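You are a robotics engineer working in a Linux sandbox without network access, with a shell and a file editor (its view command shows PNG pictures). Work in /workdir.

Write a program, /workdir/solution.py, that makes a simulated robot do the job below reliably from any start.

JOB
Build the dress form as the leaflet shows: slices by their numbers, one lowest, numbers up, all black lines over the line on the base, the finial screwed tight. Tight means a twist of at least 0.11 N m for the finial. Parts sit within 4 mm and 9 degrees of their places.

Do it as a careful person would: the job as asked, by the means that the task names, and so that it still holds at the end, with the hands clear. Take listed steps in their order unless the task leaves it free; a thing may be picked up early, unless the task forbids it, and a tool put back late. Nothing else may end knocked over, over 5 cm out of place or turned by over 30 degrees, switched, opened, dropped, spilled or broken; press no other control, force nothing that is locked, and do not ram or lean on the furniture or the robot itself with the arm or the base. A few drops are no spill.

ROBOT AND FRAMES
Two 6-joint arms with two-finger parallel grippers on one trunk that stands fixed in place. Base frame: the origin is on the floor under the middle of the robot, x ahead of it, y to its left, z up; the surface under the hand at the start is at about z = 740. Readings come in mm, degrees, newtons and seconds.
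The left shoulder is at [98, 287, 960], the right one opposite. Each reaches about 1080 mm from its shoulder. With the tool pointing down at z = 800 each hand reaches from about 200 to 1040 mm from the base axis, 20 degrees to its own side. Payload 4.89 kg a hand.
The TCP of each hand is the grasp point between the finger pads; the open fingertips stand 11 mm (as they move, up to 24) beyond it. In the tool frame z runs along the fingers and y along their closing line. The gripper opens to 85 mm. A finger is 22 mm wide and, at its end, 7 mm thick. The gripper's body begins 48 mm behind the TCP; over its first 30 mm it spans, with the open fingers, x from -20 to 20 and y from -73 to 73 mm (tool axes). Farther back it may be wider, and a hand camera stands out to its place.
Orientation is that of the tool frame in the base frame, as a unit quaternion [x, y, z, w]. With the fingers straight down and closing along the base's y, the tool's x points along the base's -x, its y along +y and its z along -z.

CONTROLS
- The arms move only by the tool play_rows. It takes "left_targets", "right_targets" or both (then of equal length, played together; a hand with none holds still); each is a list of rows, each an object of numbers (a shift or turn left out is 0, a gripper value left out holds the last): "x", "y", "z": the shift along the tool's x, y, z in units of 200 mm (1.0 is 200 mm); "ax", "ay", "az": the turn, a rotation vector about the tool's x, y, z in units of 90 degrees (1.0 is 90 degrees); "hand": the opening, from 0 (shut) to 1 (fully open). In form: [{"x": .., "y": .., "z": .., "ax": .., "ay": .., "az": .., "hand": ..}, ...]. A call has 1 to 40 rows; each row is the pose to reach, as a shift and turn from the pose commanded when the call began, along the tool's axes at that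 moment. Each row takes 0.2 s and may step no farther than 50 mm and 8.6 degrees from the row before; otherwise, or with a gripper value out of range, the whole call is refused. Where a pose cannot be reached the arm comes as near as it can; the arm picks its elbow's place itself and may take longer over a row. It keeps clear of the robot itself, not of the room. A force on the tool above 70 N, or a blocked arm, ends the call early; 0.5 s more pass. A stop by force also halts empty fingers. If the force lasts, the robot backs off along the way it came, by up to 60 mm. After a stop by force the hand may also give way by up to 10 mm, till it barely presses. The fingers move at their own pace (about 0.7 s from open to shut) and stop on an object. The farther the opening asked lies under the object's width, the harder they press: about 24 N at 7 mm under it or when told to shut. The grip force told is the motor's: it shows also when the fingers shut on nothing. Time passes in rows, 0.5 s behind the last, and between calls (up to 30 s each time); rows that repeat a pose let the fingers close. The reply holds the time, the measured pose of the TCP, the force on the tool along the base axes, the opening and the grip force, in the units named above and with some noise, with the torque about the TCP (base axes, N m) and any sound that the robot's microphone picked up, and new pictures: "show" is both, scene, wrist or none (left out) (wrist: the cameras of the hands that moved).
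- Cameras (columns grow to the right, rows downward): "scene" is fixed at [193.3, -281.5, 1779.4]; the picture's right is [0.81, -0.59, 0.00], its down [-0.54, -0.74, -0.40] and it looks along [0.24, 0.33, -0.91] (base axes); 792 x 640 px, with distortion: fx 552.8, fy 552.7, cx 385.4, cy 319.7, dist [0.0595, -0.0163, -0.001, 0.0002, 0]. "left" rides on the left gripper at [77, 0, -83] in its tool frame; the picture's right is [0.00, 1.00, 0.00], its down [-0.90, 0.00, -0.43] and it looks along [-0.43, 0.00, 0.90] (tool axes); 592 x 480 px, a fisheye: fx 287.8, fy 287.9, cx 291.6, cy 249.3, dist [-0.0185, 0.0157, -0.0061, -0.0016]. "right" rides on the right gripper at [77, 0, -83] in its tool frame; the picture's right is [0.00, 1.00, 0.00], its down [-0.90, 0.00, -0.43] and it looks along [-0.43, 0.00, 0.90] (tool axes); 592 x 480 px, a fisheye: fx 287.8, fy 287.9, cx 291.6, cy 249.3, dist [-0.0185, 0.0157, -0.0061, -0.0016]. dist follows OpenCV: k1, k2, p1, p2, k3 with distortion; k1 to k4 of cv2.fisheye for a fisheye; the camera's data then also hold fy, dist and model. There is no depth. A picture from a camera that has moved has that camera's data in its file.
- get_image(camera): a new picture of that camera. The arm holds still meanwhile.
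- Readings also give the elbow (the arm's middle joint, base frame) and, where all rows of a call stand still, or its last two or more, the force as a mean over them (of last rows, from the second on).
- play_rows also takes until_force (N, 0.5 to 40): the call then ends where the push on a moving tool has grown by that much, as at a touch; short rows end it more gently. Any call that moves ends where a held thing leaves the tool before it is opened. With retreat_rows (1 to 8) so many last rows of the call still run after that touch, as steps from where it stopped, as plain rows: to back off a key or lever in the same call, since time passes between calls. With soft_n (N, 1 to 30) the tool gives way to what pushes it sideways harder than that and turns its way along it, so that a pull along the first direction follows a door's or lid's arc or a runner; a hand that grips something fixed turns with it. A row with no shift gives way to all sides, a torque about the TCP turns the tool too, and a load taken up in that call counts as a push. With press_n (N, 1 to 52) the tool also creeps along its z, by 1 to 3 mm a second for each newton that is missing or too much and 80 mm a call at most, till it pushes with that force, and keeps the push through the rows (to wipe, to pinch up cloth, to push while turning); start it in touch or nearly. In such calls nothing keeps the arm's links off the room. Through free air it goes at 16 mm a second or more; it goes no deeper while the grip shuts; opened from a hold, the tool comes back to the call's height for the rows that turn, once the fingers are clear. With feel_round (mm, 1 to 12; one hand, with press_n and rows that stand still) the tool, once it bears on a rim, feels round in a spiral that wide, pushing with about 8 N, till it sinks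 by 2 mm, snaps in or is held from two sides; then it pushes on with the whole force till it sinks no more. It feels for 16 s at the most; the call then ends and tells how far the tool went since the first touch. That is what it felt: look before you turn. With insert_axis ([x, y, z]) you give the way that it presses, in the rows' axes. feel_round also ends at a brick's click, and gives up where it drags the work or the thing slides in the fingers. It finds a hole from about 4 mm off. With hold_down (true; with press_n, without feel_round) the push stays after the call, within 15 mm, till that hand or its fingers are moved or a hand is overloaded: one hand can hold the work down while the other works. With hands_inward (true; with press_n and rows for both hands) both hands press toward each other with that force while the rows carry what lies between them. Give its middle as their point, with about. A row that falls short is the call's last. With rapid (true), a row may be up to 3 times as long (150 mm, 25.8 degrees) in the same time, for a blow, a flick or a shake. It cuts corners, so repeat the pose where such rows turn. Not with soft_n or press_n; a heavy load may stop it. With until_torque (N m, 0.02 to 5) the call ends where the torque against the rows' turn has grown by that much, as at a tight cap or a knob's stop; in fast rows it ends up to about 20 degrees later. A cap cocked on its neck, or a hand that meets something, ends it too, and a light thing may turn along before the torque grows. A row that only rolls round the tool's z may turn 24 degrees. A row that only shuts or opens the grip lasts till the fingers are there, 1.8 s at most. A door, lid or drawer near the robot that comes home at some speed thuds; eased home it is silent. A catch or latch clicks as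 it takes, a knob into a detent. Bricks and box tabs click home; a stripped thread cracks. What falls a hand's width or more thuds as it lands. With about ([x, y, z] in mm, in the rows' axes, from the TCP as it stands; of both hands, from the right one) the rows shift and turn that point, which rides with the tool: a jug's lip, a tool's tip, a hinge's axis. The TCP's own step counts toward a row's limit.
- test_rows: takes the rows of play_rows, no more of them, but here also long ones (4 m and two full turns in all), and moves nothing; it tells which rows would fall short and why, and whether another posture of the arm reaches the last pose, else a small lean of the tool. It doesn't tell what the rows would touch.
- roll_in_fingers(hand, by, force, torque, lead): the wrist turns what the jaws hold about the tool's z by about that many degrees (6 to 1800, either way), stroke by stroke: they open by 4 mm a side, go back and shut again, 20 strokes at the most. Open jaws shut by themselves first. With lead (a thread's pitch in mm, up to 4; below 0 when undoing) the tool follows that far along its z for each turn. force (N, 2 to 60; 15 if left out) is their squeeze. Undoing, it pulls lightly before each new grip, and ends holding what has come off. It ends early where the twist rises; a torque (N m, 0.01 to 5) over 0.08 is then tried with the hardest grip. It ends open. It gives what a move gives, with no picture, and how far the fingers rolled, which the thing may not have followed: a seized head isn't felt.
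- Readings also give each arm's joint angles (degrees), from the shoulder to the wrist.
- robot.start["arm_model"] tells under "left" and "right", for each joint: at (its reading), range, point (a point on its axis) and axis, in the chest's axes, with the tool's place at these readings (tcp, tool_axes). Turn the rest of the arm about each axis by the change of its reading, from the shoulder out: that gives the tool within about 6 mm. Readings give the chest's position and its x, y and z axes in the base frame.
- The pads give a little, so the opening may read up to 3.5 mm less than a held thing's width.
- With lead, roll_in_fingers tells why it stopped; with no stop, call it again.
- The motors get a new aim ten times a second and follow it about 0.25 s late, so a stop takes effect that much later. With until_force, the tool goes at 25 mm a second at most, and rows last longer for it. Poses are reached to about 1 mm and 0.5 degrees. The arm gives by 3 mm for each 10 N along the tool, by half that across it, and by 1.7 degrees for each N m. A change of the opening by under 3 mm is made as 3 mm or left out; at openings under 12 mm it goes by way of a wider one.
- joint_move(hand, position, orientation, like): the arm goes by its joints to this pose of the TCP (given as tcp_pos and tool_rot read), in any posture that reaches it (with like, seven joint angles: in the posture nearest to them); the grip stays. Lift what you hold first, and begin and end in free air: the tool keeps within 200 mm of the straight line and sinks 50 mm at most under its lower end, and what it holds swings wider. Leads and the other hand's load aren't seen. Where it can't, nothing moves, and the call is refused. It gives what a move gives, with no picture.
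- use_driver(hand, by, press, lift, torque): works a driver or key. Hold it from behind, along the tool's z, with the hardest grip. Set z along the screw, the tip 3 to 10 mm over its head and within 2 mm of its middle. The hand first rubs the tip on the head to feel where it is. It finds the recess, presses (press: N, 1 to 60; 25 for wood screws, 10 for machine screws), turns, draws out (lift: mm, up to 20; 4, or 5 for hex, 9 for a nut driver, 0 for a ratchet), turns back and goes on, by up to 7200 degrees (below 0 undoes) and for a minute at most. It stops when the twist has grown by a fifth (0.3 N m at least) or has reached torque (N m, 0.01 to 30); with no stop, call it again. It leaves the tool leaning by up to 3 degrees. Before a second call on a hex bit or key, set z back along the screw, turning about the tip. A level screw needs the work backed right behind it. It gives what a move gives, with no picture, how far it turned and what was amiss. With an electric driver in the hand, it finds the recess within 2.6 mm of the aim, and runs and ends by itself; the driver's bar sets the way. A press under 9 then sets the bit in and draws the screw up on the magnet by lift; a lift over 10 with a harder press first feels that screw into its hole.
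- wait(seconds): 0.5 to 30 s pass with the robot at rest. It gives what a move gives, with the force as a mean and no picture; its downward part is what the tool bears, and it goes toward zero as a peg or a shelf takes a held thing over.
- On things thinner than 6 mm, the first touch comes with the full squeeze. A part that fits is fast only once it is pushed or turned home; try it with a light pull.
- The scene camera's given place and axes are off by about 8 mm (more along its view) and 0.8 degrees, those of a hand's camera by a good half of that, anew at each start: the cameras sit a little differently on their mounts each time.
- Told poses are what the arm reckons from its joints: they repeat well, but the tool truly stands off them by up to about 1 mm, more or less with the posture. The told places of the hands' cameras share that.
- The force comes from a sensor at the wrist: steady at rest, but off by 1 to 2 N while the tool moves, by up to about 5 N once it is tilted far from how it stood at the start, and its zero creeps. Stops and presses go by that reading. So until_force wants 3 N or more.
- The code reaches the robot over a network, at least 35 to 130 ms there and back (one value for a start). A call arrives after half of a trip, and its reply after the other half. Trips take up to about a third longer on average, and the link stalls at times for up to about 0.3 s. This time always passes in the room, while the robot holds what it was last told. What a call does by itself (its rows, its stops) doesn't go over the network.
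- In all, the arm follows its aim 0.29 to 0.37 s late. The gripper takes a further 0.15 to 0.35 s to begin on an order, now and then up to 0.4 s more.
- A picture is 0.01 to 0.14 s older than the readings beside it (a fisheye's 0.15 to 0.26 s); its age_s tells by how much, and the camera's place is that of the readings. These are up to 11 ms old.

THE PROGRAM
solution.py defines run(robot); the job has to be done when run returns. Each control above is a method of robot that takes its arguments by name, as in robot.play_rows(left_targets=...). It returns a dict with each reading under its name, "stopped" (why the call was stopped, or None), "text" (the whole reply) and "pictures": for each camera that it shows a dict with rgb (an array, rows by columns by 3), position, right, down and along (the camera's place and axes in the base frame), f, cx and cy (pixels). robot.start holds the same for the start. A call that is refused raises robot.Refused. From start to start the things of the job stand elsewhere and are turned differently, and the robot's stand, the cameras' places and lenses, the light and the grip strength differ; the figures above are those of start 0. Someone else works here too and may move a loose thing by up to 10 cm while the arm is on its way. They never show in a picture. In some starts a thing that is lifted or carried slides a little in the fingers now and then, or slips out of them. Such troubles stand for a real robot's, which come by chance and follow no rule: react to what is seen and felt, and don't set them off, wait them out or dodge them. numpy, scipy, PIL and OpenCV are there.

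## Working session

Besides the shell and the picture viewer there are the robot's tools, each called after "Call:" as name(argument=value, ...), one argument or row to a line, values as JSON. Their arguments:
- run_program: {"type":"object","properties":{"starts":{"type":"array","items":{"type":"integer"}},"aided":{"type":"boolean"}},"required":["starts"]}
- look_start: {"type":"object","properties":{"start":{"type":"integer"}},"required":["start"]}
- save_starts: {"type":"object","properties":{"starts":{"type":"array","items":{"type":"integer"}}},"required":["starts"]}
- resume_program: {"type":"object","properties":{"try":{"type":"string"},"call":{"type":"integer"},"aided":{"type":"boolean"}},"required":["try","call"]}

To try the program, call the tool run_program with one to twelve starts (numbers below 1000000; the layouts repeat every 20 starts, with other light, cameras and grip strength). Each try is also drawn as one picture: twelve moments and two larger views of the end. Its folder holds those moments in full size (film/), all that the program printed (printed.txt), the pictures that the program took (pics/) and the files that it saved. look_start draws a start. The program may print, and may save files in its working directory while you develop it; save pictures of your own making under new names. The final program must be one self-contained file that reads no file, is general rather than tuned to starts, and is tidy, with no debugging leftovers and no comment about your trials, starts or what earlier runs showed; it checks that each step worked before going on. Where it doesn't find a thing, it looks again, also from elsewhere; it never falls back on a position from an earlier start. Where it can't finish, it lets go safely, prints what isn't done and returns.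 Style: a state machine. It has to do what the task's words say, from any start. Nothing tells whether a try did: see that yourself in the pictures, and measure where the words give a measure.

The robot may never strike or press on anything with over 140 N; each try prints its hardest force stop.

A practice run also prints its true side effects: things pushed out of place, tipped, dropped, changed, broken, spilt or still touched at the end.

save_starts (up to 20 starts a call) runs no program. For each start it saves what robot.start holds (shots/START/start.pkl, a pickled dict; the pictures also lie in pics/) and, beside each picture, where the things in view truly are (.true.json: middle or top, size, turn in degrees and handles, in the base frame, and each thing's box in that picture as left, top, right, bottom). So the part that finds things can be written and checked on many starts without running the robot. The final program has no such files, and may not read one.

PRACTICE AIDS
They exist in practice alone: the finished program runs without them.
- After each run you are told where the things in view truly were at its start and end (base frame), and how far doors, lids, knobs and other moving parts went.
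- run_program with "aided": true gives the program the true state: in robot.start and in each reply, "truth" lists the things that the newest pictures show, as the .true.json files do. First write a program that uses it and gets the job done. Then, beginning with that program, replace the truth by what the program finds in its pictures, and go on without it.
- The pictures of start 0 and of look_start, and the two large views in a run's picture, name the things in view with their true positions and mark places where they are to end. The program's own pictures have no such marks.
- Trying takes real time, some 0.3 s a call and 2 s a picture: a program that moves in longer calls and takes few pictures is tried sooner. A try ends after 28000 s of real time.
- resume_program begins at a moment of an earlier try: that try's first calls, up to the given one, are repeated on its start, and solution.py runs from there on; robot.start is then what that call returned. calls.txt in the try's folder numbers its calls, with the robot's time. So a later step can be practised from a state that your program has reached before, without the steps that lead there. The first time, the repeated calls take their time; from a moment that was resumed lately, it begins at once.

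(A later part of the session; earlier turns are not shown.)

```bash
cd /workdir && cat src/46_planning.py
```

```text
# ----------------------------------------------------------------------------- planning

THREADING_LEAN = 55.0  # at this lean of the tool the rod passes between the fingers and clears the camera
HOVER = 45.0
STEADY_RADIUS = 44.0  # where a hand holds the base down
GRIPS = {  # height of the grip on each part, and how far the pads reach below it
    "ball": (14, 10), "dish": (8, 6), "column": (22, 10), "plate": (5, 3.5), "neck": (7, 5.5), "cap": (4, 2.5),
    "finial": (18.5, 10), **{f"slice {number}": (6, 4.5) for number in range(1, 13)}}
PAD = level_grid((0, -19, 0), (PAD_HALF_WIDTH, 19), 0.5).reshape(-1, 3)[:, [0, 2, 1]]

# hold: the part's pose in the tool's frame; rest: how the part is turned when set down, or None if it is to be threaded
Grasp = namedtuple("Grasp", "hand hold opening rest")


def is_lengthwise(name, hold):
    """Whether a hold has the pads on the two ends of an oval part."""
    return bool(is_keyed(name) and abs(hold[1, 0]) > 0.7)


@lru_cache(maxsize=None)
def grip_span(name, lengthwise):
    """A part's size between the pads, and the point in the middle between them."""
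    height, reach = GRIPS[name]
    z, length, half, shift, _ = SHAPES[name].rings.T
    levels = np.linspace(height - reach, min(height + 15, z[-1]), 30)
    low, high = np.interp(levels, z, shift - half).min(), np.interp(levels, z, shift + half).max()
    size = 2 * np.interp(levels, z, length).max() if lengthwise else high - low
    return size, np.array([0, (low + high) / 2, height])


def grip_width(name, hold, spare=0.0):
    return min(grip_span(name, is_lengthwise(name, hold))[0] + spare, FULL_OPENING)


def hold_for(name, R, down, reach):
    """A part's pose in a tool that is turned by R against it, with the pads reaching this far down past the grip."""
    width, point = grip_span(name, is_lengthwise(name, R.T))
    depths = PAD @ unit((down @ R) * (1, 0, 1))
    spot = PAD[np.abs(depths - depths.max() + reach) < 0.4].mean(0) + fingertip(width) * UP
    return inverse(pose(point - R @ spot, R))


def threading_hold(name, direction):
    """The hold for putting a part on the rod: from the side, but the finial from above."""
    return hold_for(name, tool_axes(direction, 0 if name == "finial" else THREADING_LEAN), -UP, GRIPS[name][1])


def turns_of(name):
    """The directions, in a part's frame, from which it can be taken."""
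    return (0, 180) if is_keyed(name) else range(0, 360, 20)


class Planner:
    """Chooses grasps, places and routes that keep an arm clear of the room and of the other, waiting arm."""

    def __init__(self, room, hands):
        self.room, self.hands = room, hands
        self.failed = []  # tool poses that turned out not to work

    def other(self, hand):
        return self.hands[hand is self.hands[0]]

    def is_untried(self, T):
        return all(max(gap(T, tool)) > 8 for tool in self.failed)

    @staticmethod
    def links(hand, T):
        """The joint angles at a pose, and centres and radii of spheres round the arm; None out of reach."""
        solution = hand.arm.solve(T)
        if solution is None or hand.arm.slack(solution[0]) < 4:
            return None
        joints, (shoulder, upper, elbow, end, knuckle, wrist) = solution
        runs = [(shoulder, upper, 7, 62), (elbow, end, 7, 52), (end, knuckle, 3, 60), (wrist, wrist, 1, 58),
                (wrist, apply(T, -115 * UP), 4, 42)]
        return (joints, np.concatenate([np.linspace(a, b, count) for a, b, count, _ in runs]),
                np.concatenate([np.full(count, radius) for *_, count, radius in runs]))

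    def clearance(self, hand, T, opening, without=(), hold=None):
        """The least room round an arm at a pose; below zero where it collides or cannot be.

        The things named in without don't count for the gripper; with a hold, the first of them is carried in it.
        """
        links, room = self.links(hand, T), self.room
        if links is None:
            return -99.0
        _, centres, radii = links
        gripper = apply(T, np.concatenate(gripper_pieces(round(opening))))
        if (gripper[:, 2] - MAT_HEIGHT * (room.off_mats(gripper) < 2)).min() < room.table + 0.9:
            return -1.0
        carried = [] if hold is None else [apply(T @ hold, SHAPES[without[0]].wall[:, ::4]).reshape(-1, 3)]
        points = np.concatenate([centres, gripper] + carried)
        radii = np.concatenate([radii, np.zeros(len(points) - len(radii))])
        others = self.other(hand).line
        outer, outer_radii = points[14::4], radii[14::4]
        own = np.concatenate([centres[:10], np.linspace(centres[0] - 250 * UP, centres[0], 4)])
        return min(room.clearance(points, radii, without),
                   room.clearance(centres, radii[:len(centres)], room.loose) if "form" in without else np.inf,
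                   (centres[:, 2] - radii[:len(centres)]).min() - room.table - MAT_HEIGHT,
                   (np.maximum(points[:, 0] - 175, points[:, 2] - 790) - radii)[7:].min(),
                   (cdist(points[:len(centres)], others).min(1) - radii[:len(centres)]).min() - 90,
                   (cdist(outer, others).min(1) - outer_radii).min() - 90,
                   (cdist(outer[1:], own).min(1) - outer_radii[1:]).min() - 88)

    def leg_is_clear(self, hand, A, B, *outfit):
        ends = [self.clearance(hand, T, *outfit) for T in (A, B)]
        mm, degrees = gap(A, B)
        count = int(max(mm / 14, degrees / 4)) + 2
        before, most = hand.arm.solve(A), 5 if degrees < 1 and abs(A[2, 3] - B[2, 3]) > 0.95 * mm else 14
        for share in np.arange(1, count + 1) / count:
            T = hand.arm.between(A, B, share)
            needed = min(most, ends[0] + 0.1 * share * mm, max(ends[1], 2) + 0.1 * (1 - share) * mm) - 1.5
            if self.clearance(hand, T, *outfit) < needed:
                return False
            now = hand.arm.solve(T)
            if now is None or (before is not None and np.abs(now[0] - before[0]).max() > 30):
                return False
            before = now
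        return True

    def routes(self, hand, start, goal, opening, without=(), hold=None):
        """Lists of poses by way of which a hand gets to a goal, the simplest first."""
        if self.clearance(hand, goal, opening, without, hold) < 1:
            return

        def raised(T, height):
            return shifted(T, max(0, self.room.table + height - T[2, 3]) * UP)

        ways = [[]] + [[raised(T, height) for T in ends] for height in (130, 220, 350)
                       for ends in ((goal,), (start,), (start, goal))]
        for x, y, lift in product((500, 650), (200, 0, 350), (350, 0)):
            middle = pose((x, y * hand.arm.mirror[1] * -1, self.room.table + 380), tool_axes(180, 0))
            ways.append([raised(start, lift), middle, raised(goal, lift)])
        back = start @ pose(-70 * UP)
        ways += [[back], [back, raised(back, 350)], [back, raised(back, 350), raised(goal, 350)]]
        for way in ways:
            poses = [start] + [T for T in way if min(max(gap(T, start)), max(gap(T, goal))) > 1] + [goal]
            if all(self.leg_is_clear(hand, A, B, opening, without, hold) for A, B in zip(poses, poses[1:])):
                yield poses[1:]

    def pick_room(self, hand, name, T, hold):
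        """The room for taking a part that lies at T, and the opening to come with."""
        tool, best = T @ inverse(hold), (-99.0, FULL_OPENING)
        closed = self.clearance(hand, tool, grip_width(name, hold), [name])
        for spare in (22, 11) if closed > 0 else ():
            opening = grip_width(name, hold, spare)
            room = min([closed] + [self.clearance(hand, shifted(tool, lift * UP), opening, [name]) for lift in (0, 20, HOVER)])
            best = max(best, (min(room, spare), opening))
        return best

    def threading_room(self, hand, name, hold, seat):
        """The room for taking a held part down the rod, looking at the rod first and leaving afterwards."""
        heights = np.linspace(self.room.next_seat(), ROD_TOP + 10, 6)
        tools = [self.room.base @ pose(z * UP) @ seat @ inverse(hold) for z in heights]
        tools += [tools[0] @ pose(-70 * UP), *lookouts(name, tools[-1])]
        joints = [hand.arm.solve(T) for T in tools]
        if any(solution is None for solution in joints) or np.ptp([solution[0][5] for solution in joints]) > 90:
            return -99.0
        slack = min(hand.arm.slack(solution[0]) for solution in joints)
        return min([2 * slack] + [self.clearance(hand, T, grip_width(name, hold, 14), ["form", name]) for T in tools])

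    def rated_seats(self, hand, name, hold):
        """(room, turn on the rod) of the ways to thread a part so held, roomiest first."""
        yaws = (0,) if is_slice(name) else (0, 180) if is_keyed(name) else range(0, 360, 20)
        seats = [pose(rotation=turn(UP, yaw)) for yaw in yaws]
        rated = [(self.threading_room(hand, name, hold, seat), seat) for seat in seats]
        return sorted((entry for entry in rated if entry[0] > 6), key=lambda entry: -entry[0])

    def seats(self, hand, name, hold):
        """Turns on the rod for a held part: roomy ones that need little turning of the hand first."""
        def cost(entry):
            return gap(hand.aim, self.room.base @ entry[1] @ inverse(hold))[1] / 12 - min(entry[0], 45)
        return [seat for _, seat in sorted(self.rated_seats(hand, name, hold), key=cost)]

    def direct_grasps(self, name, T, needed=4):
        """Grasps on a part that lies level at T with which it can be threaded, best first."""
        grasps = []
        for hand, direction in product(self.hands, turns_of(name)):
            hold = threading_hold(name, direction)
            pick, opening = self.pick_room(hand, name, T, hold)
            if pick > needed:
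                rated = self.rated_seats(hand, name, hold) if is_keyed(name) else [(30, None)]
                if rated:
                    score = min(pick, 16) + min(rated[0][0], 30) / 3 - self.effort(hand, T @ inverse(hold))
                    grasps.append((score, Grasp(hand, hold, opening, None)))
        return [grasp for _, grasp in sorted(grasps, key=lambda entry: -entry[0])]

    @staticmethod
    def effort(hand, T):
        """A small cost for reaching across to the other side and for coming near a joint's end."""
        return max(0, T[1, 3] * hand.arm.mirror[1]) / 30 + max(0, 25 - hand.arm.slack(hand.arm.solve(T)[0])) / 5

    def righting_grasps(self, name, T):
        """Grasps on a part, however it lies, for setting it down elsewhere, upright if that can be; best first."""
        grasps, down = [], -T[2, :3]
        directions = (0, 90, 180, 270) if is_keyed(name) else turns_of(name)
        for hand, direction, lean in product(self.hands, directions, (0, 15, -15, 30, -30, 45, 60)):
            jaws = heading(direction - 90)
            if abs(jaws @ down) > 0.45:
                continue
            z = turn(jaws, lean) @ unit(down - jaws * (jaws @ down))
            R = np.column_stack([np.cross(jaws, z), jaws, z])
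            left = leftover_tilt(R)
            rest = turn(jaws, -left)
            if abs(left) > (20 if tilt(T) < 130 else 95 if name == "column" else 75):
                left, rest = 120, T[:3, :3]
            for reach in np.arange(GRIPS[name][1] if tilt(T) < 60 else min(9, SHAPES[name].height / 2 - 1.5), 0, -2)[:4]:
                hold = hold_for(name, R, down, reach)
                pick, opening = self.pick_room(hand, name, T, hold)
                gripper = apply(inverse(hold), np.concatenate(gripper_pieces(round(grip_width(name, hold)))))
                if pick > 2 and (gripper @ rest[2]).min() > (SHAPES[name].wall @ rest[2]).min() + 0.5:
                    cost = (abs(left) / 2 + abs(lean) / 15 + 12 * abs(jaws @ down) + 15 * is_lengthwise(name, hold)
                            + self.effort(hand, T @ inverse(hold)))
                    grasps.append((min(pick, 16) + 2 * min(reach, 6) - cost, Grasp(hand, hold, opening, rest)))
                    break
        return [grasp for _, grasp in sorted(grasps, key=lambda entry: -entry[0])]

    def free_spots(self, name):
        """Level places with room for a part, those in front of the base first."""
        room, radius = self.room, SHAPES[name].radius
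        spots = level_grid(room.base[:3, 3] + (-60, 0, 0), (150, 400), 25.0).reshape(-1, 3).astype(float)
        spots = spots[np.abs(room.off_mats(spots)) > radius + 18]
        spots[:, 2] += MAT_HEIGHT * (room.off_mats(spots) < 0)
        spots = sorted(spots, key=lambda spot: np.linalg.norm(spot - room.base[:3, 3] + (140, 0, 0)))
        return (spot for spot in spots if room.clearance(spot[None] + 6 * UP, np.array([radius]), [name]) > 25)

    def places(self, hand, name, hold, rest, onward):
        """Poses at which a held part can be set down; with onward, only those that suit its next step."""
        shape, opening = SHAPES[name], grip_width(name, hold, 16)
        for needed, spot in ((needed, spot) for needed in (14, 5) for spot in islice(self.free_spots(name), 0, 45, 3)):
            options = []
            for yaw in range(0, 360, 30):
                T = pose(spot, turn(UP, yaw) @ rest)
                T = shifted(T, -self.room.height_over(shape, T) * UP)
                tool = T @ inverse(hold)
                if min(self.clearance(hand, shifted(tool, lift * UP), opening, [name]) for lift in (1, HOVER)) > needed:
                    options.append((self.effort(hand, tool) + gap(hand.aim, tool)[1] / 60, yaw, T))
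            for _, _, T in sorted(options, key=lambda option: option[:2]):
                if not onward or self.leads_on(name, T, needed):
                    yield T

    def leads_on(self, name, T, needed):
        """Whether a part set down at T can be threaded from there or, if it lies on its side, be raised further."""
        if tilt(T) > 45:
            return any(grasp.rest[2, 2] > T[2, 2] + 0.2 for grasp in self.righting_grasps(name, T)[:3])
        level = levelled(SHAPES[name], T, self.room)
        return self.workable(name, level, self.direct_grasps(name, level, needed)[:3]) is not None

    def first_in_reach(self, hand, name, hold, start, goals):
        return next((goal for goal in islice(goals, 5) if self.is_untried(goal[1])
                     and any(self.routes(hand, start, goal[1], grip_width(name, hold), [name], hold))), None)

    def place_for(self, hand, name, hold, rest, start, onward=True):
        """Where a part so held can be set down, and the tool's pose over that place; or None."""
        goals = ((T, shifted(T @ inverse(hold), HOVER * UP)) for T in self.places(hand, name, hold, rest, onward))
        return self.first_in_reach(hand, name, hold, start, goals)

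    def seat_for(self, hand, name, hold, start):
        """How a part so held can be turned on the rod, and the tool's pose for looking at the rod first; or None."""
        top = self.room.base @ pose((ROD_TOP + 10) * UP)
        goals = ((seat, lookouts(name, top @ seat @ inverse(hold))[0]) for seat in self.seats(hand, name, hold))
        return self.first_in_reach(hand, name, hold, start, goals)

    def workable(self, name, T, grasps):
        """The first of these grasps for which there are routes to the part and onward with it, or None."""
        for grasp in grasps:
            hand, hold, opening, rest = grasp
            over = shifted(T @ inverse(hold), HOVER * UP)
            if any(self.routes(hand, hand.home, over, opening, [name])) and (
                    self.seat_for(hand, name, hold, over) if rest is None else self.place_for(hand, name, hold, rest, over)):
                return grasp
        return None

    def best_grasp(self, name, T):
        """For threading if the part lies well, else for setting it down where it does; None if it can't be taken."""
        def untried(grasps):
            return [grasp for grasp in grasps if self.is_untried(T @ inverse(grasp.hold))]

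        grasp = self.workable(name, T, untried(self.direct_grasps(name, T))[:6]) if is_level(T) else None
        grasp = grasp or self.workable(name, T, untried(self.righting_grasps(name, T))[:12])
        if grasp is None and self.failed:
            self.failed = []
            return self.best_grasp(name, T)
        return grasp

    def steadying_poses(self, hand):
        """Poses in which a hand's shut fingertips rest on the base's rim, roomiest first."""
        rated, height = [], np.interp(STEADY_RADIUS, *BASE.rings[:0:-1, 1::-1].T)
        for toward, lean in product(range(0, 360, 15), (50, 60)):
            R, spot = tool_axes(toward, lean), self.room.base[:3, 3] - STEADY_RADIUS * heading(toward) + height * UP
            T = pose(spot - R @ (-PAD_HALF_WIDTH, 0, fingertip(0)), R)
            room = self.clearance(hand, shifted(T, HOVER * UP), 0)
            if room > 5 and self.clearance(hand, T, 0, ["form"]) > 5:
                aside = abs(wrapped(toward - 60 * hand.arm.mirror[1]))
                rated.append((min(room, 15) - aside / 10 - self.effort(hand, T), T))
        return [T for _, T in sorted(rated, key=lambda entry: -entry[0])]


def leftover_tilt(R):
    """How far a part still leans, about the jaws, when a tool turned by R against it leans as far as the table allows."""
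    lean = np.degrees(np.arctan2(R[2, 0], -R[2, 2]))
    if -56 <= lean <= 62:
        return float(min(lean + 36, 0))
    return float(min(wrapped(lean - 62), wrapped(lean + 48), key=abs))


def lookouts(name, T):
    """Two poses from which a tool that is to be at T sees the rod past the part it holds."""
    back = (SHAPES[name].radius + 36) * unit(T[:3, 0] * (1, 1, 0))
    return [shifted(T, aside * T[:3, 1] - back) for aside in (-28, 28)]
```

```bash
cd /workdir && cat src/60_job.py
```

```text
# ----------------------------------------------------------------------------- the job

SURVEY = [  # for the left hand: a spot measured from the base, the tool's direction and lean, the distance
    ((110, 130), 180, 0, 380), ((90, 310), 180, 10, 280), ((-20, 330), 230, 20, 270), ((-130, 330), 270, 5, 270),
    ((-130, 170), 240, 25, 270), ((-40, 220), 170, 25, 270), ((20, 190), 115, 15, 330), ((180, 60), 150, 0, 400)]
STEEP_VIEWS = [(180, 0), (120, 25), (240, 25), (60, 25), (300, 25), (90, 5), (270, 5), (0, 25), (180, 25)]
SLANT_VIEWS = [(toward, 72) for toward in (90, 30, 270, 330, 130, 230, 0)]
TIGHT = 0.17  # N m, with a margin over what the job asks for
PATIENCE = 12  # how often a state may be entered for one part


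def best(fits):
    """The (pose, support) pair with the most support."""
    return max(fits, key=lambda result: result[1])


class Job:
    """The state machine: each state is a method that returns the next one."""

    def __init__(self, robot):
        self.robot = robot
        self.hands = [Hand(robot, side) for side in ("left", "right")]
        self.room = Room(robot.start["pictures"]["scene"]["position"])
        self.planner = Planner(self.room, self.hands)
        self.hand = self.hands[0]  # the hand that is at work on the part
        self.holder = None  # the hand that holds the base down
        self.grasp = self.seat = None  # how the part is taken, and how it is to be turned on the rod
        self.origin = None  # the tool's pose over the place from which the part was taken
        self.tight = False
        self.views, self.last_seen, self.visits = [], {}, Counter()

    @property
    def name(self):
        """The part whose turn it is."""
        return next(iter(self.room.unbuilt()), None)

    def run(self):
        state = self.start
        state = dev_resume(self) or state  #DEV
        while state:
            self.visits[self.name, state] += 1
            if self.turn_of(state) > PATIENCE:
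                state = self.give_up
            dev_state(self, state)  #DEV
            try:
                if self.holder and state not in (self.align, self.engage, self.tighten, self.release):
                    self.free_base()
                state = state()
            except (Trouble, self.robot.Refused, ValueError) as trouble:
                note('TROUBLE', trouble, '' if isinstance(trouble, Trouble) else __import__('traceback').format_exc())  #DEV
                state = self.recover

    def turn_of(self, state):
        return self.visits[self.name, state]

    # ---- getting about

    def ways(self, hand, goal, opening):
        """Clear routes for a hand: straight ones, then one by way of its home."""
        outfit = (hand.width, [hand.part], hand.hold) if hand.part else (opening,)
        yield from islice(self.planner.routes(hand, hand.aim, goal, *outfit), 5)
        out, on = (next(self.planner.routes(hand, A, B, *outfit), None)
                   for A, B in ((hand.aim, hand.home), (hand.home, goal)))
        if out and on:
            yield out + on

    def go(self, hand, goal, opening=FULL_OPENING):
        """Take a hand to a pose, with the other one at its post; tells whether there was a clear route."""
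        for way in self.ways(hand, goal, max(opening, hand.opening)):
            self.park(self.planner.other(hand))
            if hand.can_follow(way):
                hand.opening = hand.opening if hand.part else opening
                hand.move(*way)
                return True
        return False

    def park(self, hand):
        if hand is not self.holder and gap(hand.aim, hand.home)[0] > 5:
            way = next(filter(hand.can_follow, self.ways(hand, hand.home, hand.opening)), None)
            if way is None:
                raise Trouble("no clear way home")
            hand.move(*way)

    def free_base(self):
        """Take the hand that holds the base down away, round the other one."""
        holder, self.holder = self.holder, None
        holder.wait_at(holder.home)
        self.hand.wait_at(self.hand.aim)
        try:
            holder.move(shifted(holder.aim, HOVER * UP))
            self.park(holder)
        finally:
            self.hand.wait_at(self.hand.home)

    def look_from(self, hand, T):
        """A list with one picture from this pose, or an empty one if the hand can't get there."""
        return [hand.look()] if self.planner.clearance(hand, T, FULL_OPENING) > 15 and self.go(hand, T) else []

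    def look_around(self, spot, distance, count, directions=STEEP_VIEWS):
        """Pictures of a spot from several sides, taken with an empty hand."""
        views = []
        for hand in sorted(self.hands, key=lambda hand: np.linalg.norm(hand.aim[:3, 3] - spot)):
            for toward, lean in directions:
                if len(views) < count and not hand.part:
                    views += self.look_from(hand, viewpoint(spot, toward, lean, distance))
        return views

    def sweep(self, hand, shift):
        """Pictures of a hand's half of the table, each from as near its viewpoint as the room allows."""
        views, side = [], -hand.arm.mirror[1]
        for (x, y), toward, lean, distance in SURVEY:
            spot, toward = self.room.base[:3, 3] + (x + shift, side * (y + shift), 0), side * (toward + shift)
            ways = ((toward, lean, distance), (toward, 0, distance), (180, 0, distance), (180, 0, distance + 80))
            views += next(filter(None, (self.look_from(hand, viewpoint(spot, *way)) for way in ways)), [])
        return views

    def place_base(self, views):
        """Note where the base stands and how it is turned; tells whether the pictures show both."""
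        base = find_base(views, self.room.table) if views else None
        if base is None:
            return False
        line, contrast = find_line(base, best_views(views, base[:3, 3], 8))
        self.room.base = pose(base[:3, 3], turn(UP, line + 90) if contrast > 0.08 else self.room.base[:3, :3])
        note('base', vec(self.room.base), round(contrast, 2))  #DEV
        return contrast > 0.08

    def forget(self, name):
        if name in self.room.loose:
            self.last_seen[name] = self.room.loose.pop(name)[:3, 3]

    # ---- states: getting to know the table

    def start(self):
        for hand in self.hands:
            hand.move(shifted(hand.aim, max(0, 1120 - hand.aim[2, 3]) * UP), hand.home)
        return self.find_room

    def find_room(self):
        """From high up, find the base and the wall."""
        room, ahead = self.room, 60 * ((self.turn_of(self.find_room) - 1) % 5)
        for hand in self.hands:
            self.park(hand)
        overview, views = View(self.robot.get_image(camera="scene")["pictures"]["scene"]), []
        for hand in self.hands:
            if ahead:
                self.go(hand, shifted(hand.home, (ahead, 0, -80)))
            views.append(hand.look())
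        room.base = find_base(views + [overview], room.table)
        if room.base is None:
            return self.find_room
        room.wall = find_wall(views, room.base)
        self.hands[1].set_home(np.clip(room.wall + 230, -480, -320))
        note('base', room.base[:3, 3], 'wall', room.wall)  #DEV
        return self.survey

    def survey(self):
        """Look over the table with both hands: calibrate their cameras and find everything on it."""
        room, self.views = self.room, []
        for hand in self.hands:
            views = self.sweep(hand, 15.0 * ((self.turn_of(self.survey) - 1) % 4))
            grid = level_grid(room.base[:3, 3] + (0, -220 * hand.arm.mirror[1], MAT_HEIGHT), (270, 330), 1.0)
            hand.mount, agreeing = find_mount(views, grid, room.table + MAT_HEIGHT + SLICE_HEIGHT)
            note('mount', hand.side, len(views), vec(hand.mount), agreeing)  #DEV
            if agreeing < 60:
                return self.find_room
            for view in views:
                view.T = view.told @ hand.mount
            self.views += views
        if not self.place_base(self.views):
            return self.find_room
        mats, room.leaflet = [find_mat(self.views, room.base, side) for side in (1, -1)], find_leaflet(self.views, room.base)
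        if any(T is None for T in mats + [room.leaflet]):
            return self.survey
        room.mats = mats
        note('mats', *[vec(m) for m in room.mats], 'leaflet', vec(room.leaflet))  #DEV
        room.loose = find_parts(room.unbuilt(), self.views, room, room.base[:3, 3], (280, 560))
        note('missing', room.missing()); keep_room(self)  #DEV
        return self.search if room.missing() else self.plan

    def search(self):
        """Look for the parts whose places aren't known: round where they were, then all over the table."""
        room = self.room

        def look_near(spot, distance, half):
            views = self.look_around(np.append(spot[:2], room.table + MAT_HEIGHT), distance, 3)
            if views:
                room.loose.update(find_parts(room.missing(), views, room, spot, half))
                self.views = views + self.views[:30]

        for name in room.missing():
            if name in self.last_seen and name not in room.loose:
                look_near(self.last_seen.pop(name), 270, 170)
        if room.missing():
            shift = 15.0 * (self.turn_of(self.search) % 4 - 1)
            self.views = [view for hand in self.hands for view in self.sweep(hand, shift)]
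            room.loose = find_parts(room.unbuilt(), self.views, room, room.base[:3, 3], (300, 600))
        if self.name not in room.loose:
            spots = Plan(self.views, room.base[:3, 3] + 15 * UP, (300, 600)).small_things()
            for spot in [spot for spot in spots if room.holds(spot) and not covered(spot, room.things())][:6]:
                if self.name not in room.loose:
                    look_near(spot, 190, 70)
        note('still missing', room.missing()); keep_room(self)  #DEV
        return self.plan if self.name in room.loose else self.inspect

    # ---- states: taking a part

    def plan(self):
        """Choose a hand and a grasp for the part whose turn it is."""
        if self.name not in self.room.loose:
            return self.search
        self.grasp = self.planner.best_grasp(self.name, self.room.loose[self.name])
        if self.grasp is None:
            note('NO GRASP', vec(self.room.loose[self.name]))  #DEV
            self.forget(self.name)
            return self.search
        self.hand = self.grasp.hand
        g, T = self.grasp, self.room.loose[self.name]; note('grasp', g.hand.side, vec(T), 'tool az', round(azimuth((T @ inverse(g.hold))[:, 0])), 'lean', round(180 - tilt(T @ inverse(g.hold))), 'direct' if g.rest is None else f'restage {tilt(g.rest):.0f}', round(g.opening), 'LENGTHWISE' * is_lengthwise(self.name, g.hold))  #DEV
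        return self.approach

    def approach(self):
        """Hover over the part and see that it and its neighbours still lie as they did."""
        name, hand, room = self.name, self.hand, self.room
        shape, before = SHAPES[name], room.loose[name]
        self.planner.failed.append(before @ inverse(self.grasp.hold))
        if not self.go(hand, shifted(self.planner.failed[-1], HOVER * UP), self.grasp.opening):
            self.park(hand)
            return self.plan
        self.planner.failed.pop()
        view = hand.look()
        T, quality = refit(name, before, [view], room, (6, 3, 2, 1, 1))
        if not is_level(T) and gap(T @ pose(shape.middle), before @ pose(shape.middle))[0] < 3:
            T = refit(name, T, [view] * 2 + best_views(self.views, T[:3, 3], 3), room, (2, 1, 1))[0]
        note('seen', vec(inverse(before) @ T), round(quality, 2), is_level(T)); snap(name + ' pre', view, [(shape, T)], T)  #DEV
        moved = [other for other in room.loose if other != name and has_gone(other, view, room)]
        if quality < 0.25 or (is_slice(name) and tilt(T) < 60 and not shows_number(name, T, view)):
            moved.append(name)
        else:
            room.loose[name] = T
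        for other in moved:
            note('moved', other)  #DEV
            self.forget(other)
        if moved:
            return self.search
        suits = is_level(T) if self.grasp.rest is None else gap(T, before)[1] < 12
        return self.grip if suits and self.planner.pick_room(hand, name, T, self.grasp.hold)[0] > 1 else self.plan

    def grip(self):
        """Come down round the part, take it and lift it."""
        name, hand, hold = self.name, self.hand, self.grasp.hold
        tool = self.room.loose[name] @ inverse(hold)
        self.origin = shifted(tool, HOVER * UP)
        self.planner.failed.append(tool)
        if max(gap(hand.aim, self.origin)) > 2.5:
            hand.move(self.origin)
        self.forget(name)
        if hand.feel(tool, 4) or not hand.shut(grip_width(name, hold), is_slice(name)):
            hand.set_opening(self.grasp.opening)
            hand.move(self.origin)
            return self.search
        self.planner.failed.pop()
        hand.part, hand.hold = name, hold
        hand.move(self.origin)
        return self.align if self.grasp.rest is None else self.set_down

    def see_hold(self, view):
        """Find the held part in a picture and note how it sits between the fingers; tells whether it is there."""
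        hand, name = self.hand, self.name
        shape, T, lengthwise = SHAPES[name], hand.T @ hand.hold, is_lengthwise(name, hand.hold)
        width, pivot = grip_span(name, lengthwise)
        if is_slice(name):
            share = np.clip(hand.width / (width + 0.3), 0.8, 1)
            shape = shape.scaled(share, 1) if lengthwise else shape.scaled(1, share)
        axes = np.column_stack([np.cross(hand.T[:3, 1], T[:3, 2]), hand.T[:3, 1], T[:3, 2]])
        seen, quality = fit(shape, T, [view], (3, 2, 1, 1), (2, 1, 0.3, 0.1, 0.15, 1.5), pivot, axes)
        loose = (6, 1, 1, 0.3, 0.3, 8) if name in ("neck", "cap") else (6, 1, 1, 3, 12, 8)
        slid, better = best(fit(shape, shifted(T, axes @ slip), [view], (6, 4, 2, 1, 1), loose, pivot, axes)
                            for slip in ((0, 0, 0), (-6, 0, 0), (6, 0, 0), (0, 0, -6)))
        tight_quality = quality  #DEV
        if better > quality + 0.09:
            seen, quality = slid, better
        note('hold', vec(inverse(pose(T[:3, 3], axes)) @ seen @ pose(rotation=T[:3, :3].T @ axes)), round(quality, 2), round(tight_quality, 2)); snap(name + ' held', view, [(shape, seen)], seen)  #DEV
        if quality > 0.2:
            hand.hold = inverse(hand.T) @ seen
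        return quality > 0.2

    def set_down(self):
        """Put the held part on a free spot, or else where it was, to take it anew from there."""
        name, hand, room = self.name, self.hand, self.room
        shape, rest = SHAPES[name], np.eye(3) if self.grasp.rest is None else self.grasp.rest
        goals = (self.planner.place_for(hand, name, hold, rest, hand.aim, onward)
                 for hold, onward in ((hand.hold, True), (self.grasp.hold, True), (self.grasp.hold, False)))
        if not (any(self.go(hand, goal[1]) for goal in goals if goal) or self.go(hand, self.origin)):
            raise Trouble("no place for the part")
        self.see_hold(hand.look())
        hand.move(shifted(hand.aim, (15 - room.height_over(shape, hand.aim @ hand.hold)) * UP))
        hand.feel(shifted(hand.aim, (-2 - room.height_over(shape, hand.aim @ hand.hold)) * UP), 3, 1.5)
        T = hand.T @ hand.hold
        hand.let_go(grip_width(name, hand.hold, 16))
        room.loose[name] = levelled(shape, T, room)
        if tilt(T) > 25:
            self.forget(name)
        hand.move(shifted(hand.aim, (HOVER + shape.radius * (tilt(T) > 30)) * UP))
        return self.plan

    # ---- states: putting a part on the rod

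    def on_rod(self, height):
        """The tool pose at which the held part is on the rod's line at this height."""
        return self.room.base @ pose(height * UP) @ self.seat @ inverse(self.hand.hold)

    def height(self):
        """How high the held part's lower end is over the table."""
        return (inverse(self.room.base) @ self.hand.T @ self.hand.hold)[2, 3]

    def at_height(self, height):
        return shifted(self.hand.aim, (height - self.height()) * UP)

    def see_rod(self, views):
        """Find the rod's end in two pictures and correct the base's place by it; tells whether it is there."""
        room = self.room
        members = [(rod_end(max(225, room.next_seat() + 2)), np.eye(4))]
        members += [(SHAPES[top], T) for top, T in list(room.built.items())[-1:] if room.next_seat() > 235]
        ahead = unit((room.base[:3, 3] - (views[0].eye + views[1].eye) / 2) * (1, 1, 0))
        fits = [fit(Assembly(members), shifted(room.base, shift * ahead), views, (4, 2, 1, 1),
                    (3, 3, 0.01, 0.001, 0.001, 0.01), ROD_TOP * UP) for shift in (0, -2.5, 2.5)]
        base, quality = best(fits)
        note('rod', *[(np.array([ahead, np.cross(UP, ahead)]) @ (f[0] - room.base)[:3, 3], round(f[1], 2)) for f in fits]); [snap(self.name + ' rod', v, [(Assembly(members), base)], base @ pose(260 * UP)) for v in views]  #DEV
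        if quality > 0.2:
            room.base = pose((*base[:2, 3], room.table), room.base[:3, :3])
        return quality > 0.2

    def wants_holder(self):
        return self.name == "finial" and not self.holder and self.turn_of(self.steady) < PATIENCE / 2

    def align(self):
        """Beside the rod's end, see where it and the held part are."""
        name, hand = self.name, self.hand
        if self.wants_holder():
            return self.steady
        goal = self.planner.seat_for(hand, name, hand.hold, hand.aim)
        if goal is None or not self.go(hand, goal[1]):
            self.planner.failed += [goal[1]] if goal else []
            return self.set_down
        self.seat, views, tools = goal[0], [hand.look()], [hand.T]
        hand.move(lookouts(name, self.on_rod(ROD_TOP + 10))[1])
        views.append(hand.look())
        if not self.see_hold(views[1]) or tilt(hand.T @ hand.hold) > 4:
            return self.set_down
        for view, tool in zip(views, tools + [hand.T]):
            view.hide(apply(tool @ hand.hold, SHAPES[name].wall.reshape(-1, 3)))
        if not self.see_rod(views):
            return self.find_form
        if self.planner.threading_room(hand, name, hand.hold, self.seat) < 3:
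            return self.set_down
        hand.move(self.on_rod(ROD_TOP + 10), self.on_rod(ROD_TOP + 3), pace=0.5)
        note('rel', vec(inverse(self.seat) @ inverse(self.room.base) @ hand.T @ hand.hold))  #DEV
        return self.engage if name == "finial" else self.thread

    def find_form(self):
        """The form isn't where it was: find its base anew with an empty hand."""
        self.hand.move(shifted(self.hand.aim, 70 * UP))
        for distance in (560, 380):
            self.place_base(self.look_around(self.room.base[:3, 3], distance, 4))
        return self.align if self.hand.part else self.inspect

    def thread(self):
        """Bring the part's hole over the stud and down past the rod's shoulder."""
        hand, past = self.hand, max(self.room.next_seat() + 4, ROD_SHOULDER - 18)
        for height, force, stride in ((ROD_TOP - 4, 3, 1), (past, 6, 2)):
            if self.height() > height + 1 and hand.feel(self.at_height(height), force, stride):
                note('BLOCKED at', round(self.height(), 1))  #DEV
                hand.press(5, feel_round=3)
                note('felt to', vec(inverse(self.seat) @ inverse(self.room.base) @ hand.T @ hand.hold))  #DEV
                if self.height() > height + (2 if height == past else -1):
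                    hand.move(self.at_height(ROD_TOP + 10), pace=0.3)
                    return self.align if self.turn_of(self.thread) % 2 else self.set_down
        return self.lower

    def lower(self):
        """Guide the part down the rod until it sits."""
        hand, seat = self.hand, self.room.next_seat()
        for _ in range(3):
            if self.height() > seat + 14 and hand.feel(self.at_height(seat + 10), 7):
                note('CAUGHT at', round(self.height(), 1))  #DEV
                hand.press(5, feel_round=3)
        hand.feel(self.at_height(seat - 2), 4, 1.5)
        note('seated at', round(self.height() - seat, 1))  #DEV
        if self.height() > seat + 14:
            hand.move(self.at_height(ROD_TOP + 10), pace=0.3)
            return self.set_down
        return self.release

    def is_seated(self, views):
        """Whether the pictures show the part on top of those before it; if so, it is noted as built."""
        name, room = self.name, self.room
        place = pose(room.next_seat() * UP) @ (np.eye(4) if self.seat is None or is_slice(name) else self.seat)

        def seen(part, T):
            return best(fit(SHAPES[part], shifted(room.base @ T, shift), views, (3, 2, 1, 1), (2, 2, 0.3, 0.3, 0.3, 2))
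                        for shift in [0] + [2.5 * heading(toward) for toward in range(0, 360, 90)])

        T, quality = seen(name, place)
        beneath = [seen(top, P)[1] for top, P in list(room.built.items())[-1:]
                   if SHAPES[top].radius < 1.5 * SHAPES[name].radius]
        note('built', vec(inverse(room.base @ place) @ T), round(quality, 2), np.array(beneath)); snap(name + ' built', views[0], [(SHAPES[name], T)], T)  #DEV
        if quality < max(beneath + [0.26 if is_slice(name) else 0.32]):
            return False
        room.base = shifted(room.base, 0.6 * (T - room.base)[:3, 3] * (1, 1, 0))
        room.built[name], self.seat = place, None
        return True

    def release(self):
        """Let go, draw back, and see that the part sits where it belongs."""
        hand = self.hand
        hand.let_go(grip_width(self.name, self.grasp.hold, 14))
        hand.move(hand.aim @ pose(-70 * UP))
        return self.plan if self.name != "finial" and self.is_seated([hand.look()]) else self.inspect

    def inspect(self):
        """Look from several sides whether the part is on the rod."""
        if self.name == "finial":
            return self.check_finial
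        views = self.look_around(apply(self.room.base, self.room.next_seat() * UP), 300, 3)
        if views and self.is_seated(views):
            return self.plan
        self.last_seen.setdefault(self.name, self.room.base[:3, 3])
        return self.search

    # ---- states: the finial

    def steady(self):
        """Hold the base down with the free hand, so that it doesn't turn with the finial."""
        holder = self.planner.other(self.hand)
        for T in self.planner.steadying_poses(holder)[:8]:
            if self.go(holder, shifted(T, HOVER * UP), 0):
                self.holder = holder
                holder.wait_at(T)
                holder.set_opening(0)
                touched = holder.feel(shifted(T, 8 * UP), 5) or holder.feel(shifted(T, -5 * UP), 4, 1.5)
                note('holder', azimuth(T[:, 0]), 180 - tilt(T), touched, (holder.T - T)[:3, 3])  #DEV
                if not touched or gap(holder.T, T)[0] > 6:
                    return self.find_form
                holder.press(15, 5, hold_down=True)
                break
        return self.align if self.hand.part else self.tighten

    def twist(self):
        """Turn the finial on by two turns at most, and tell the next state."""
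        stopped = self.hand.twist(720, TIGHT)
        self.tight = bool(stopped) and "torque" in stopped
        return self.release if stopped else self.tighten

    def engage(self):
        """Set the finial on the stud and start its thread."""
        if self.hand.feel(self.at_height(ROD_TOP - 6), 3, 1):
            note('finial at', self.height())  #DEV
            return self.twist()
        self.hand.move(self.at_height(ROD_TOP + 10), pace=0.3)
        return self.align

    def tighten(self):
        """Set the open hand round the finial anew, on the rod's line, and turn on."""
        hand, room = self.hand, self.room
        if self.wants_holder():
            return self.steady
        there = np.linalg.norm((hand.aim - room.base)[:2, 3]) < 15
        hold = threading_hold("finial", azimuth(hand.aim[:, 0]) if there else 180)
        tool = pose(apply(room.base, (room.next_seat() + 4) * UP)) @ inverse(hold)
        if not (there or self.go(hand, shifted(tool, HOVER * UP), grip_width("finial", hold, 14))):
            raise Trouble("no way to the finial")
        snap('screw', hand.look(), [(SHAPES['finial'], pose(apply(room.base, (room.next_seat() + 4) * UP)))], pose(apply(room.base, (room.next_seat() + 14) * UP)))  #DEV
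        hand.move(tool, pace=0.5)
        return self.twist()

    def check_finial(self):
        """See from the side that the finial is on the stud and has come down on the cap."""
        room, shape = self.room, SHAPES["finial"]
        seat = room.base @ pose(room.next_seat() * UP)
        views = self.look_around(apply(seat, shape.middle), 200, 2, SLANT_VIEWS)
        T, quality = best(fit(shape, shifted(seat, rise * UP), views, (4, 3, 2, 1, 1), (2, 2, 3, 0.3, 0.3, 0.01))
                          for rise in (0, 4, 8))
        note('finial seen', vec(inverse(seat) @ T), round(quality, 2), self.tight); [snap('finial built', v, [(shape, T)], T) for v in views]  #DEV
        if quality < 0.25:
            self.last_seen.setdefault("finial", room.base[:3, 3])
            return self.search
        room.base = shifted(room.base, (T - seat)[:3, 3] * (1, 1, 0))
        if not self.tight or T[2, 3] > seat[2, 3] + 3.5:
            return self.tighten
        room.built["finial"] = pose(room.next_seat() * UP)
        return self.finish

    # ---- states: the end, and trouble

    def recover(self):
        """After a move that went wrong: get clear, and go on from what is now in the hand."""
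        hand, room = self.hand, self.room
        hand.call([hand.aim] * 2)
        if not room.mats:
            return self.start
        off_rod = np.linalg.norm((hand.T - room.base)[:2, 3])
        if hand.part and hand.squeeze > 0.8:
            on_rod = np.linalg.norm((hand.T @ hand.hold - room.base)[:2, 3]) < 10
            hand.move(shifted(hand.aim, max(20, (ROD_TOP + 15 - self.height()) * on_rod) * UP), pace=0.3)
            return self.set_down
        if hand.part:
            self.last_seen[hand.part] = hand.T[:3, 3]
        if hand.part or hand.squeeze > 0.8:
            hand.let_go(max(hand.width + 14, grip_width(self.name, self.grasp.hold, 14)))
        for each in self.hands:
            backs = [T for T in (each.aim @ pose(-70 * UP), shifted(each.aim, 70 * UP))
                     if gap(each.aim, each.home)[0] > 5 and self.planner.clearance(each, T, each.opening) > 0]
            if backs:
                each.move(backs[0], pace=0.5)
        if self.name is None:
            return self.finish
        return self.inspect if off_rod < 110 and self.name not in room.loose else self.plan

    def finish(self):
        for hand in self.hands:
            self.park(hand)
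        print("The dress form is built.")

    def give_up(self):
        """Put down what is held, clear the hands and tell what is left to do."""
        for step in [self.set_down] * bool(self.hand.part) + [partial(self.park, hand) for hand in self.hands]:
            with suppress(Trouble, self.robot.Refused, ValueError):
                step()
        print("Not done:", ", ".join(self.room.unbuilt()) or "taking the hands back")


def run(robot):
    Job(robot).run()
```

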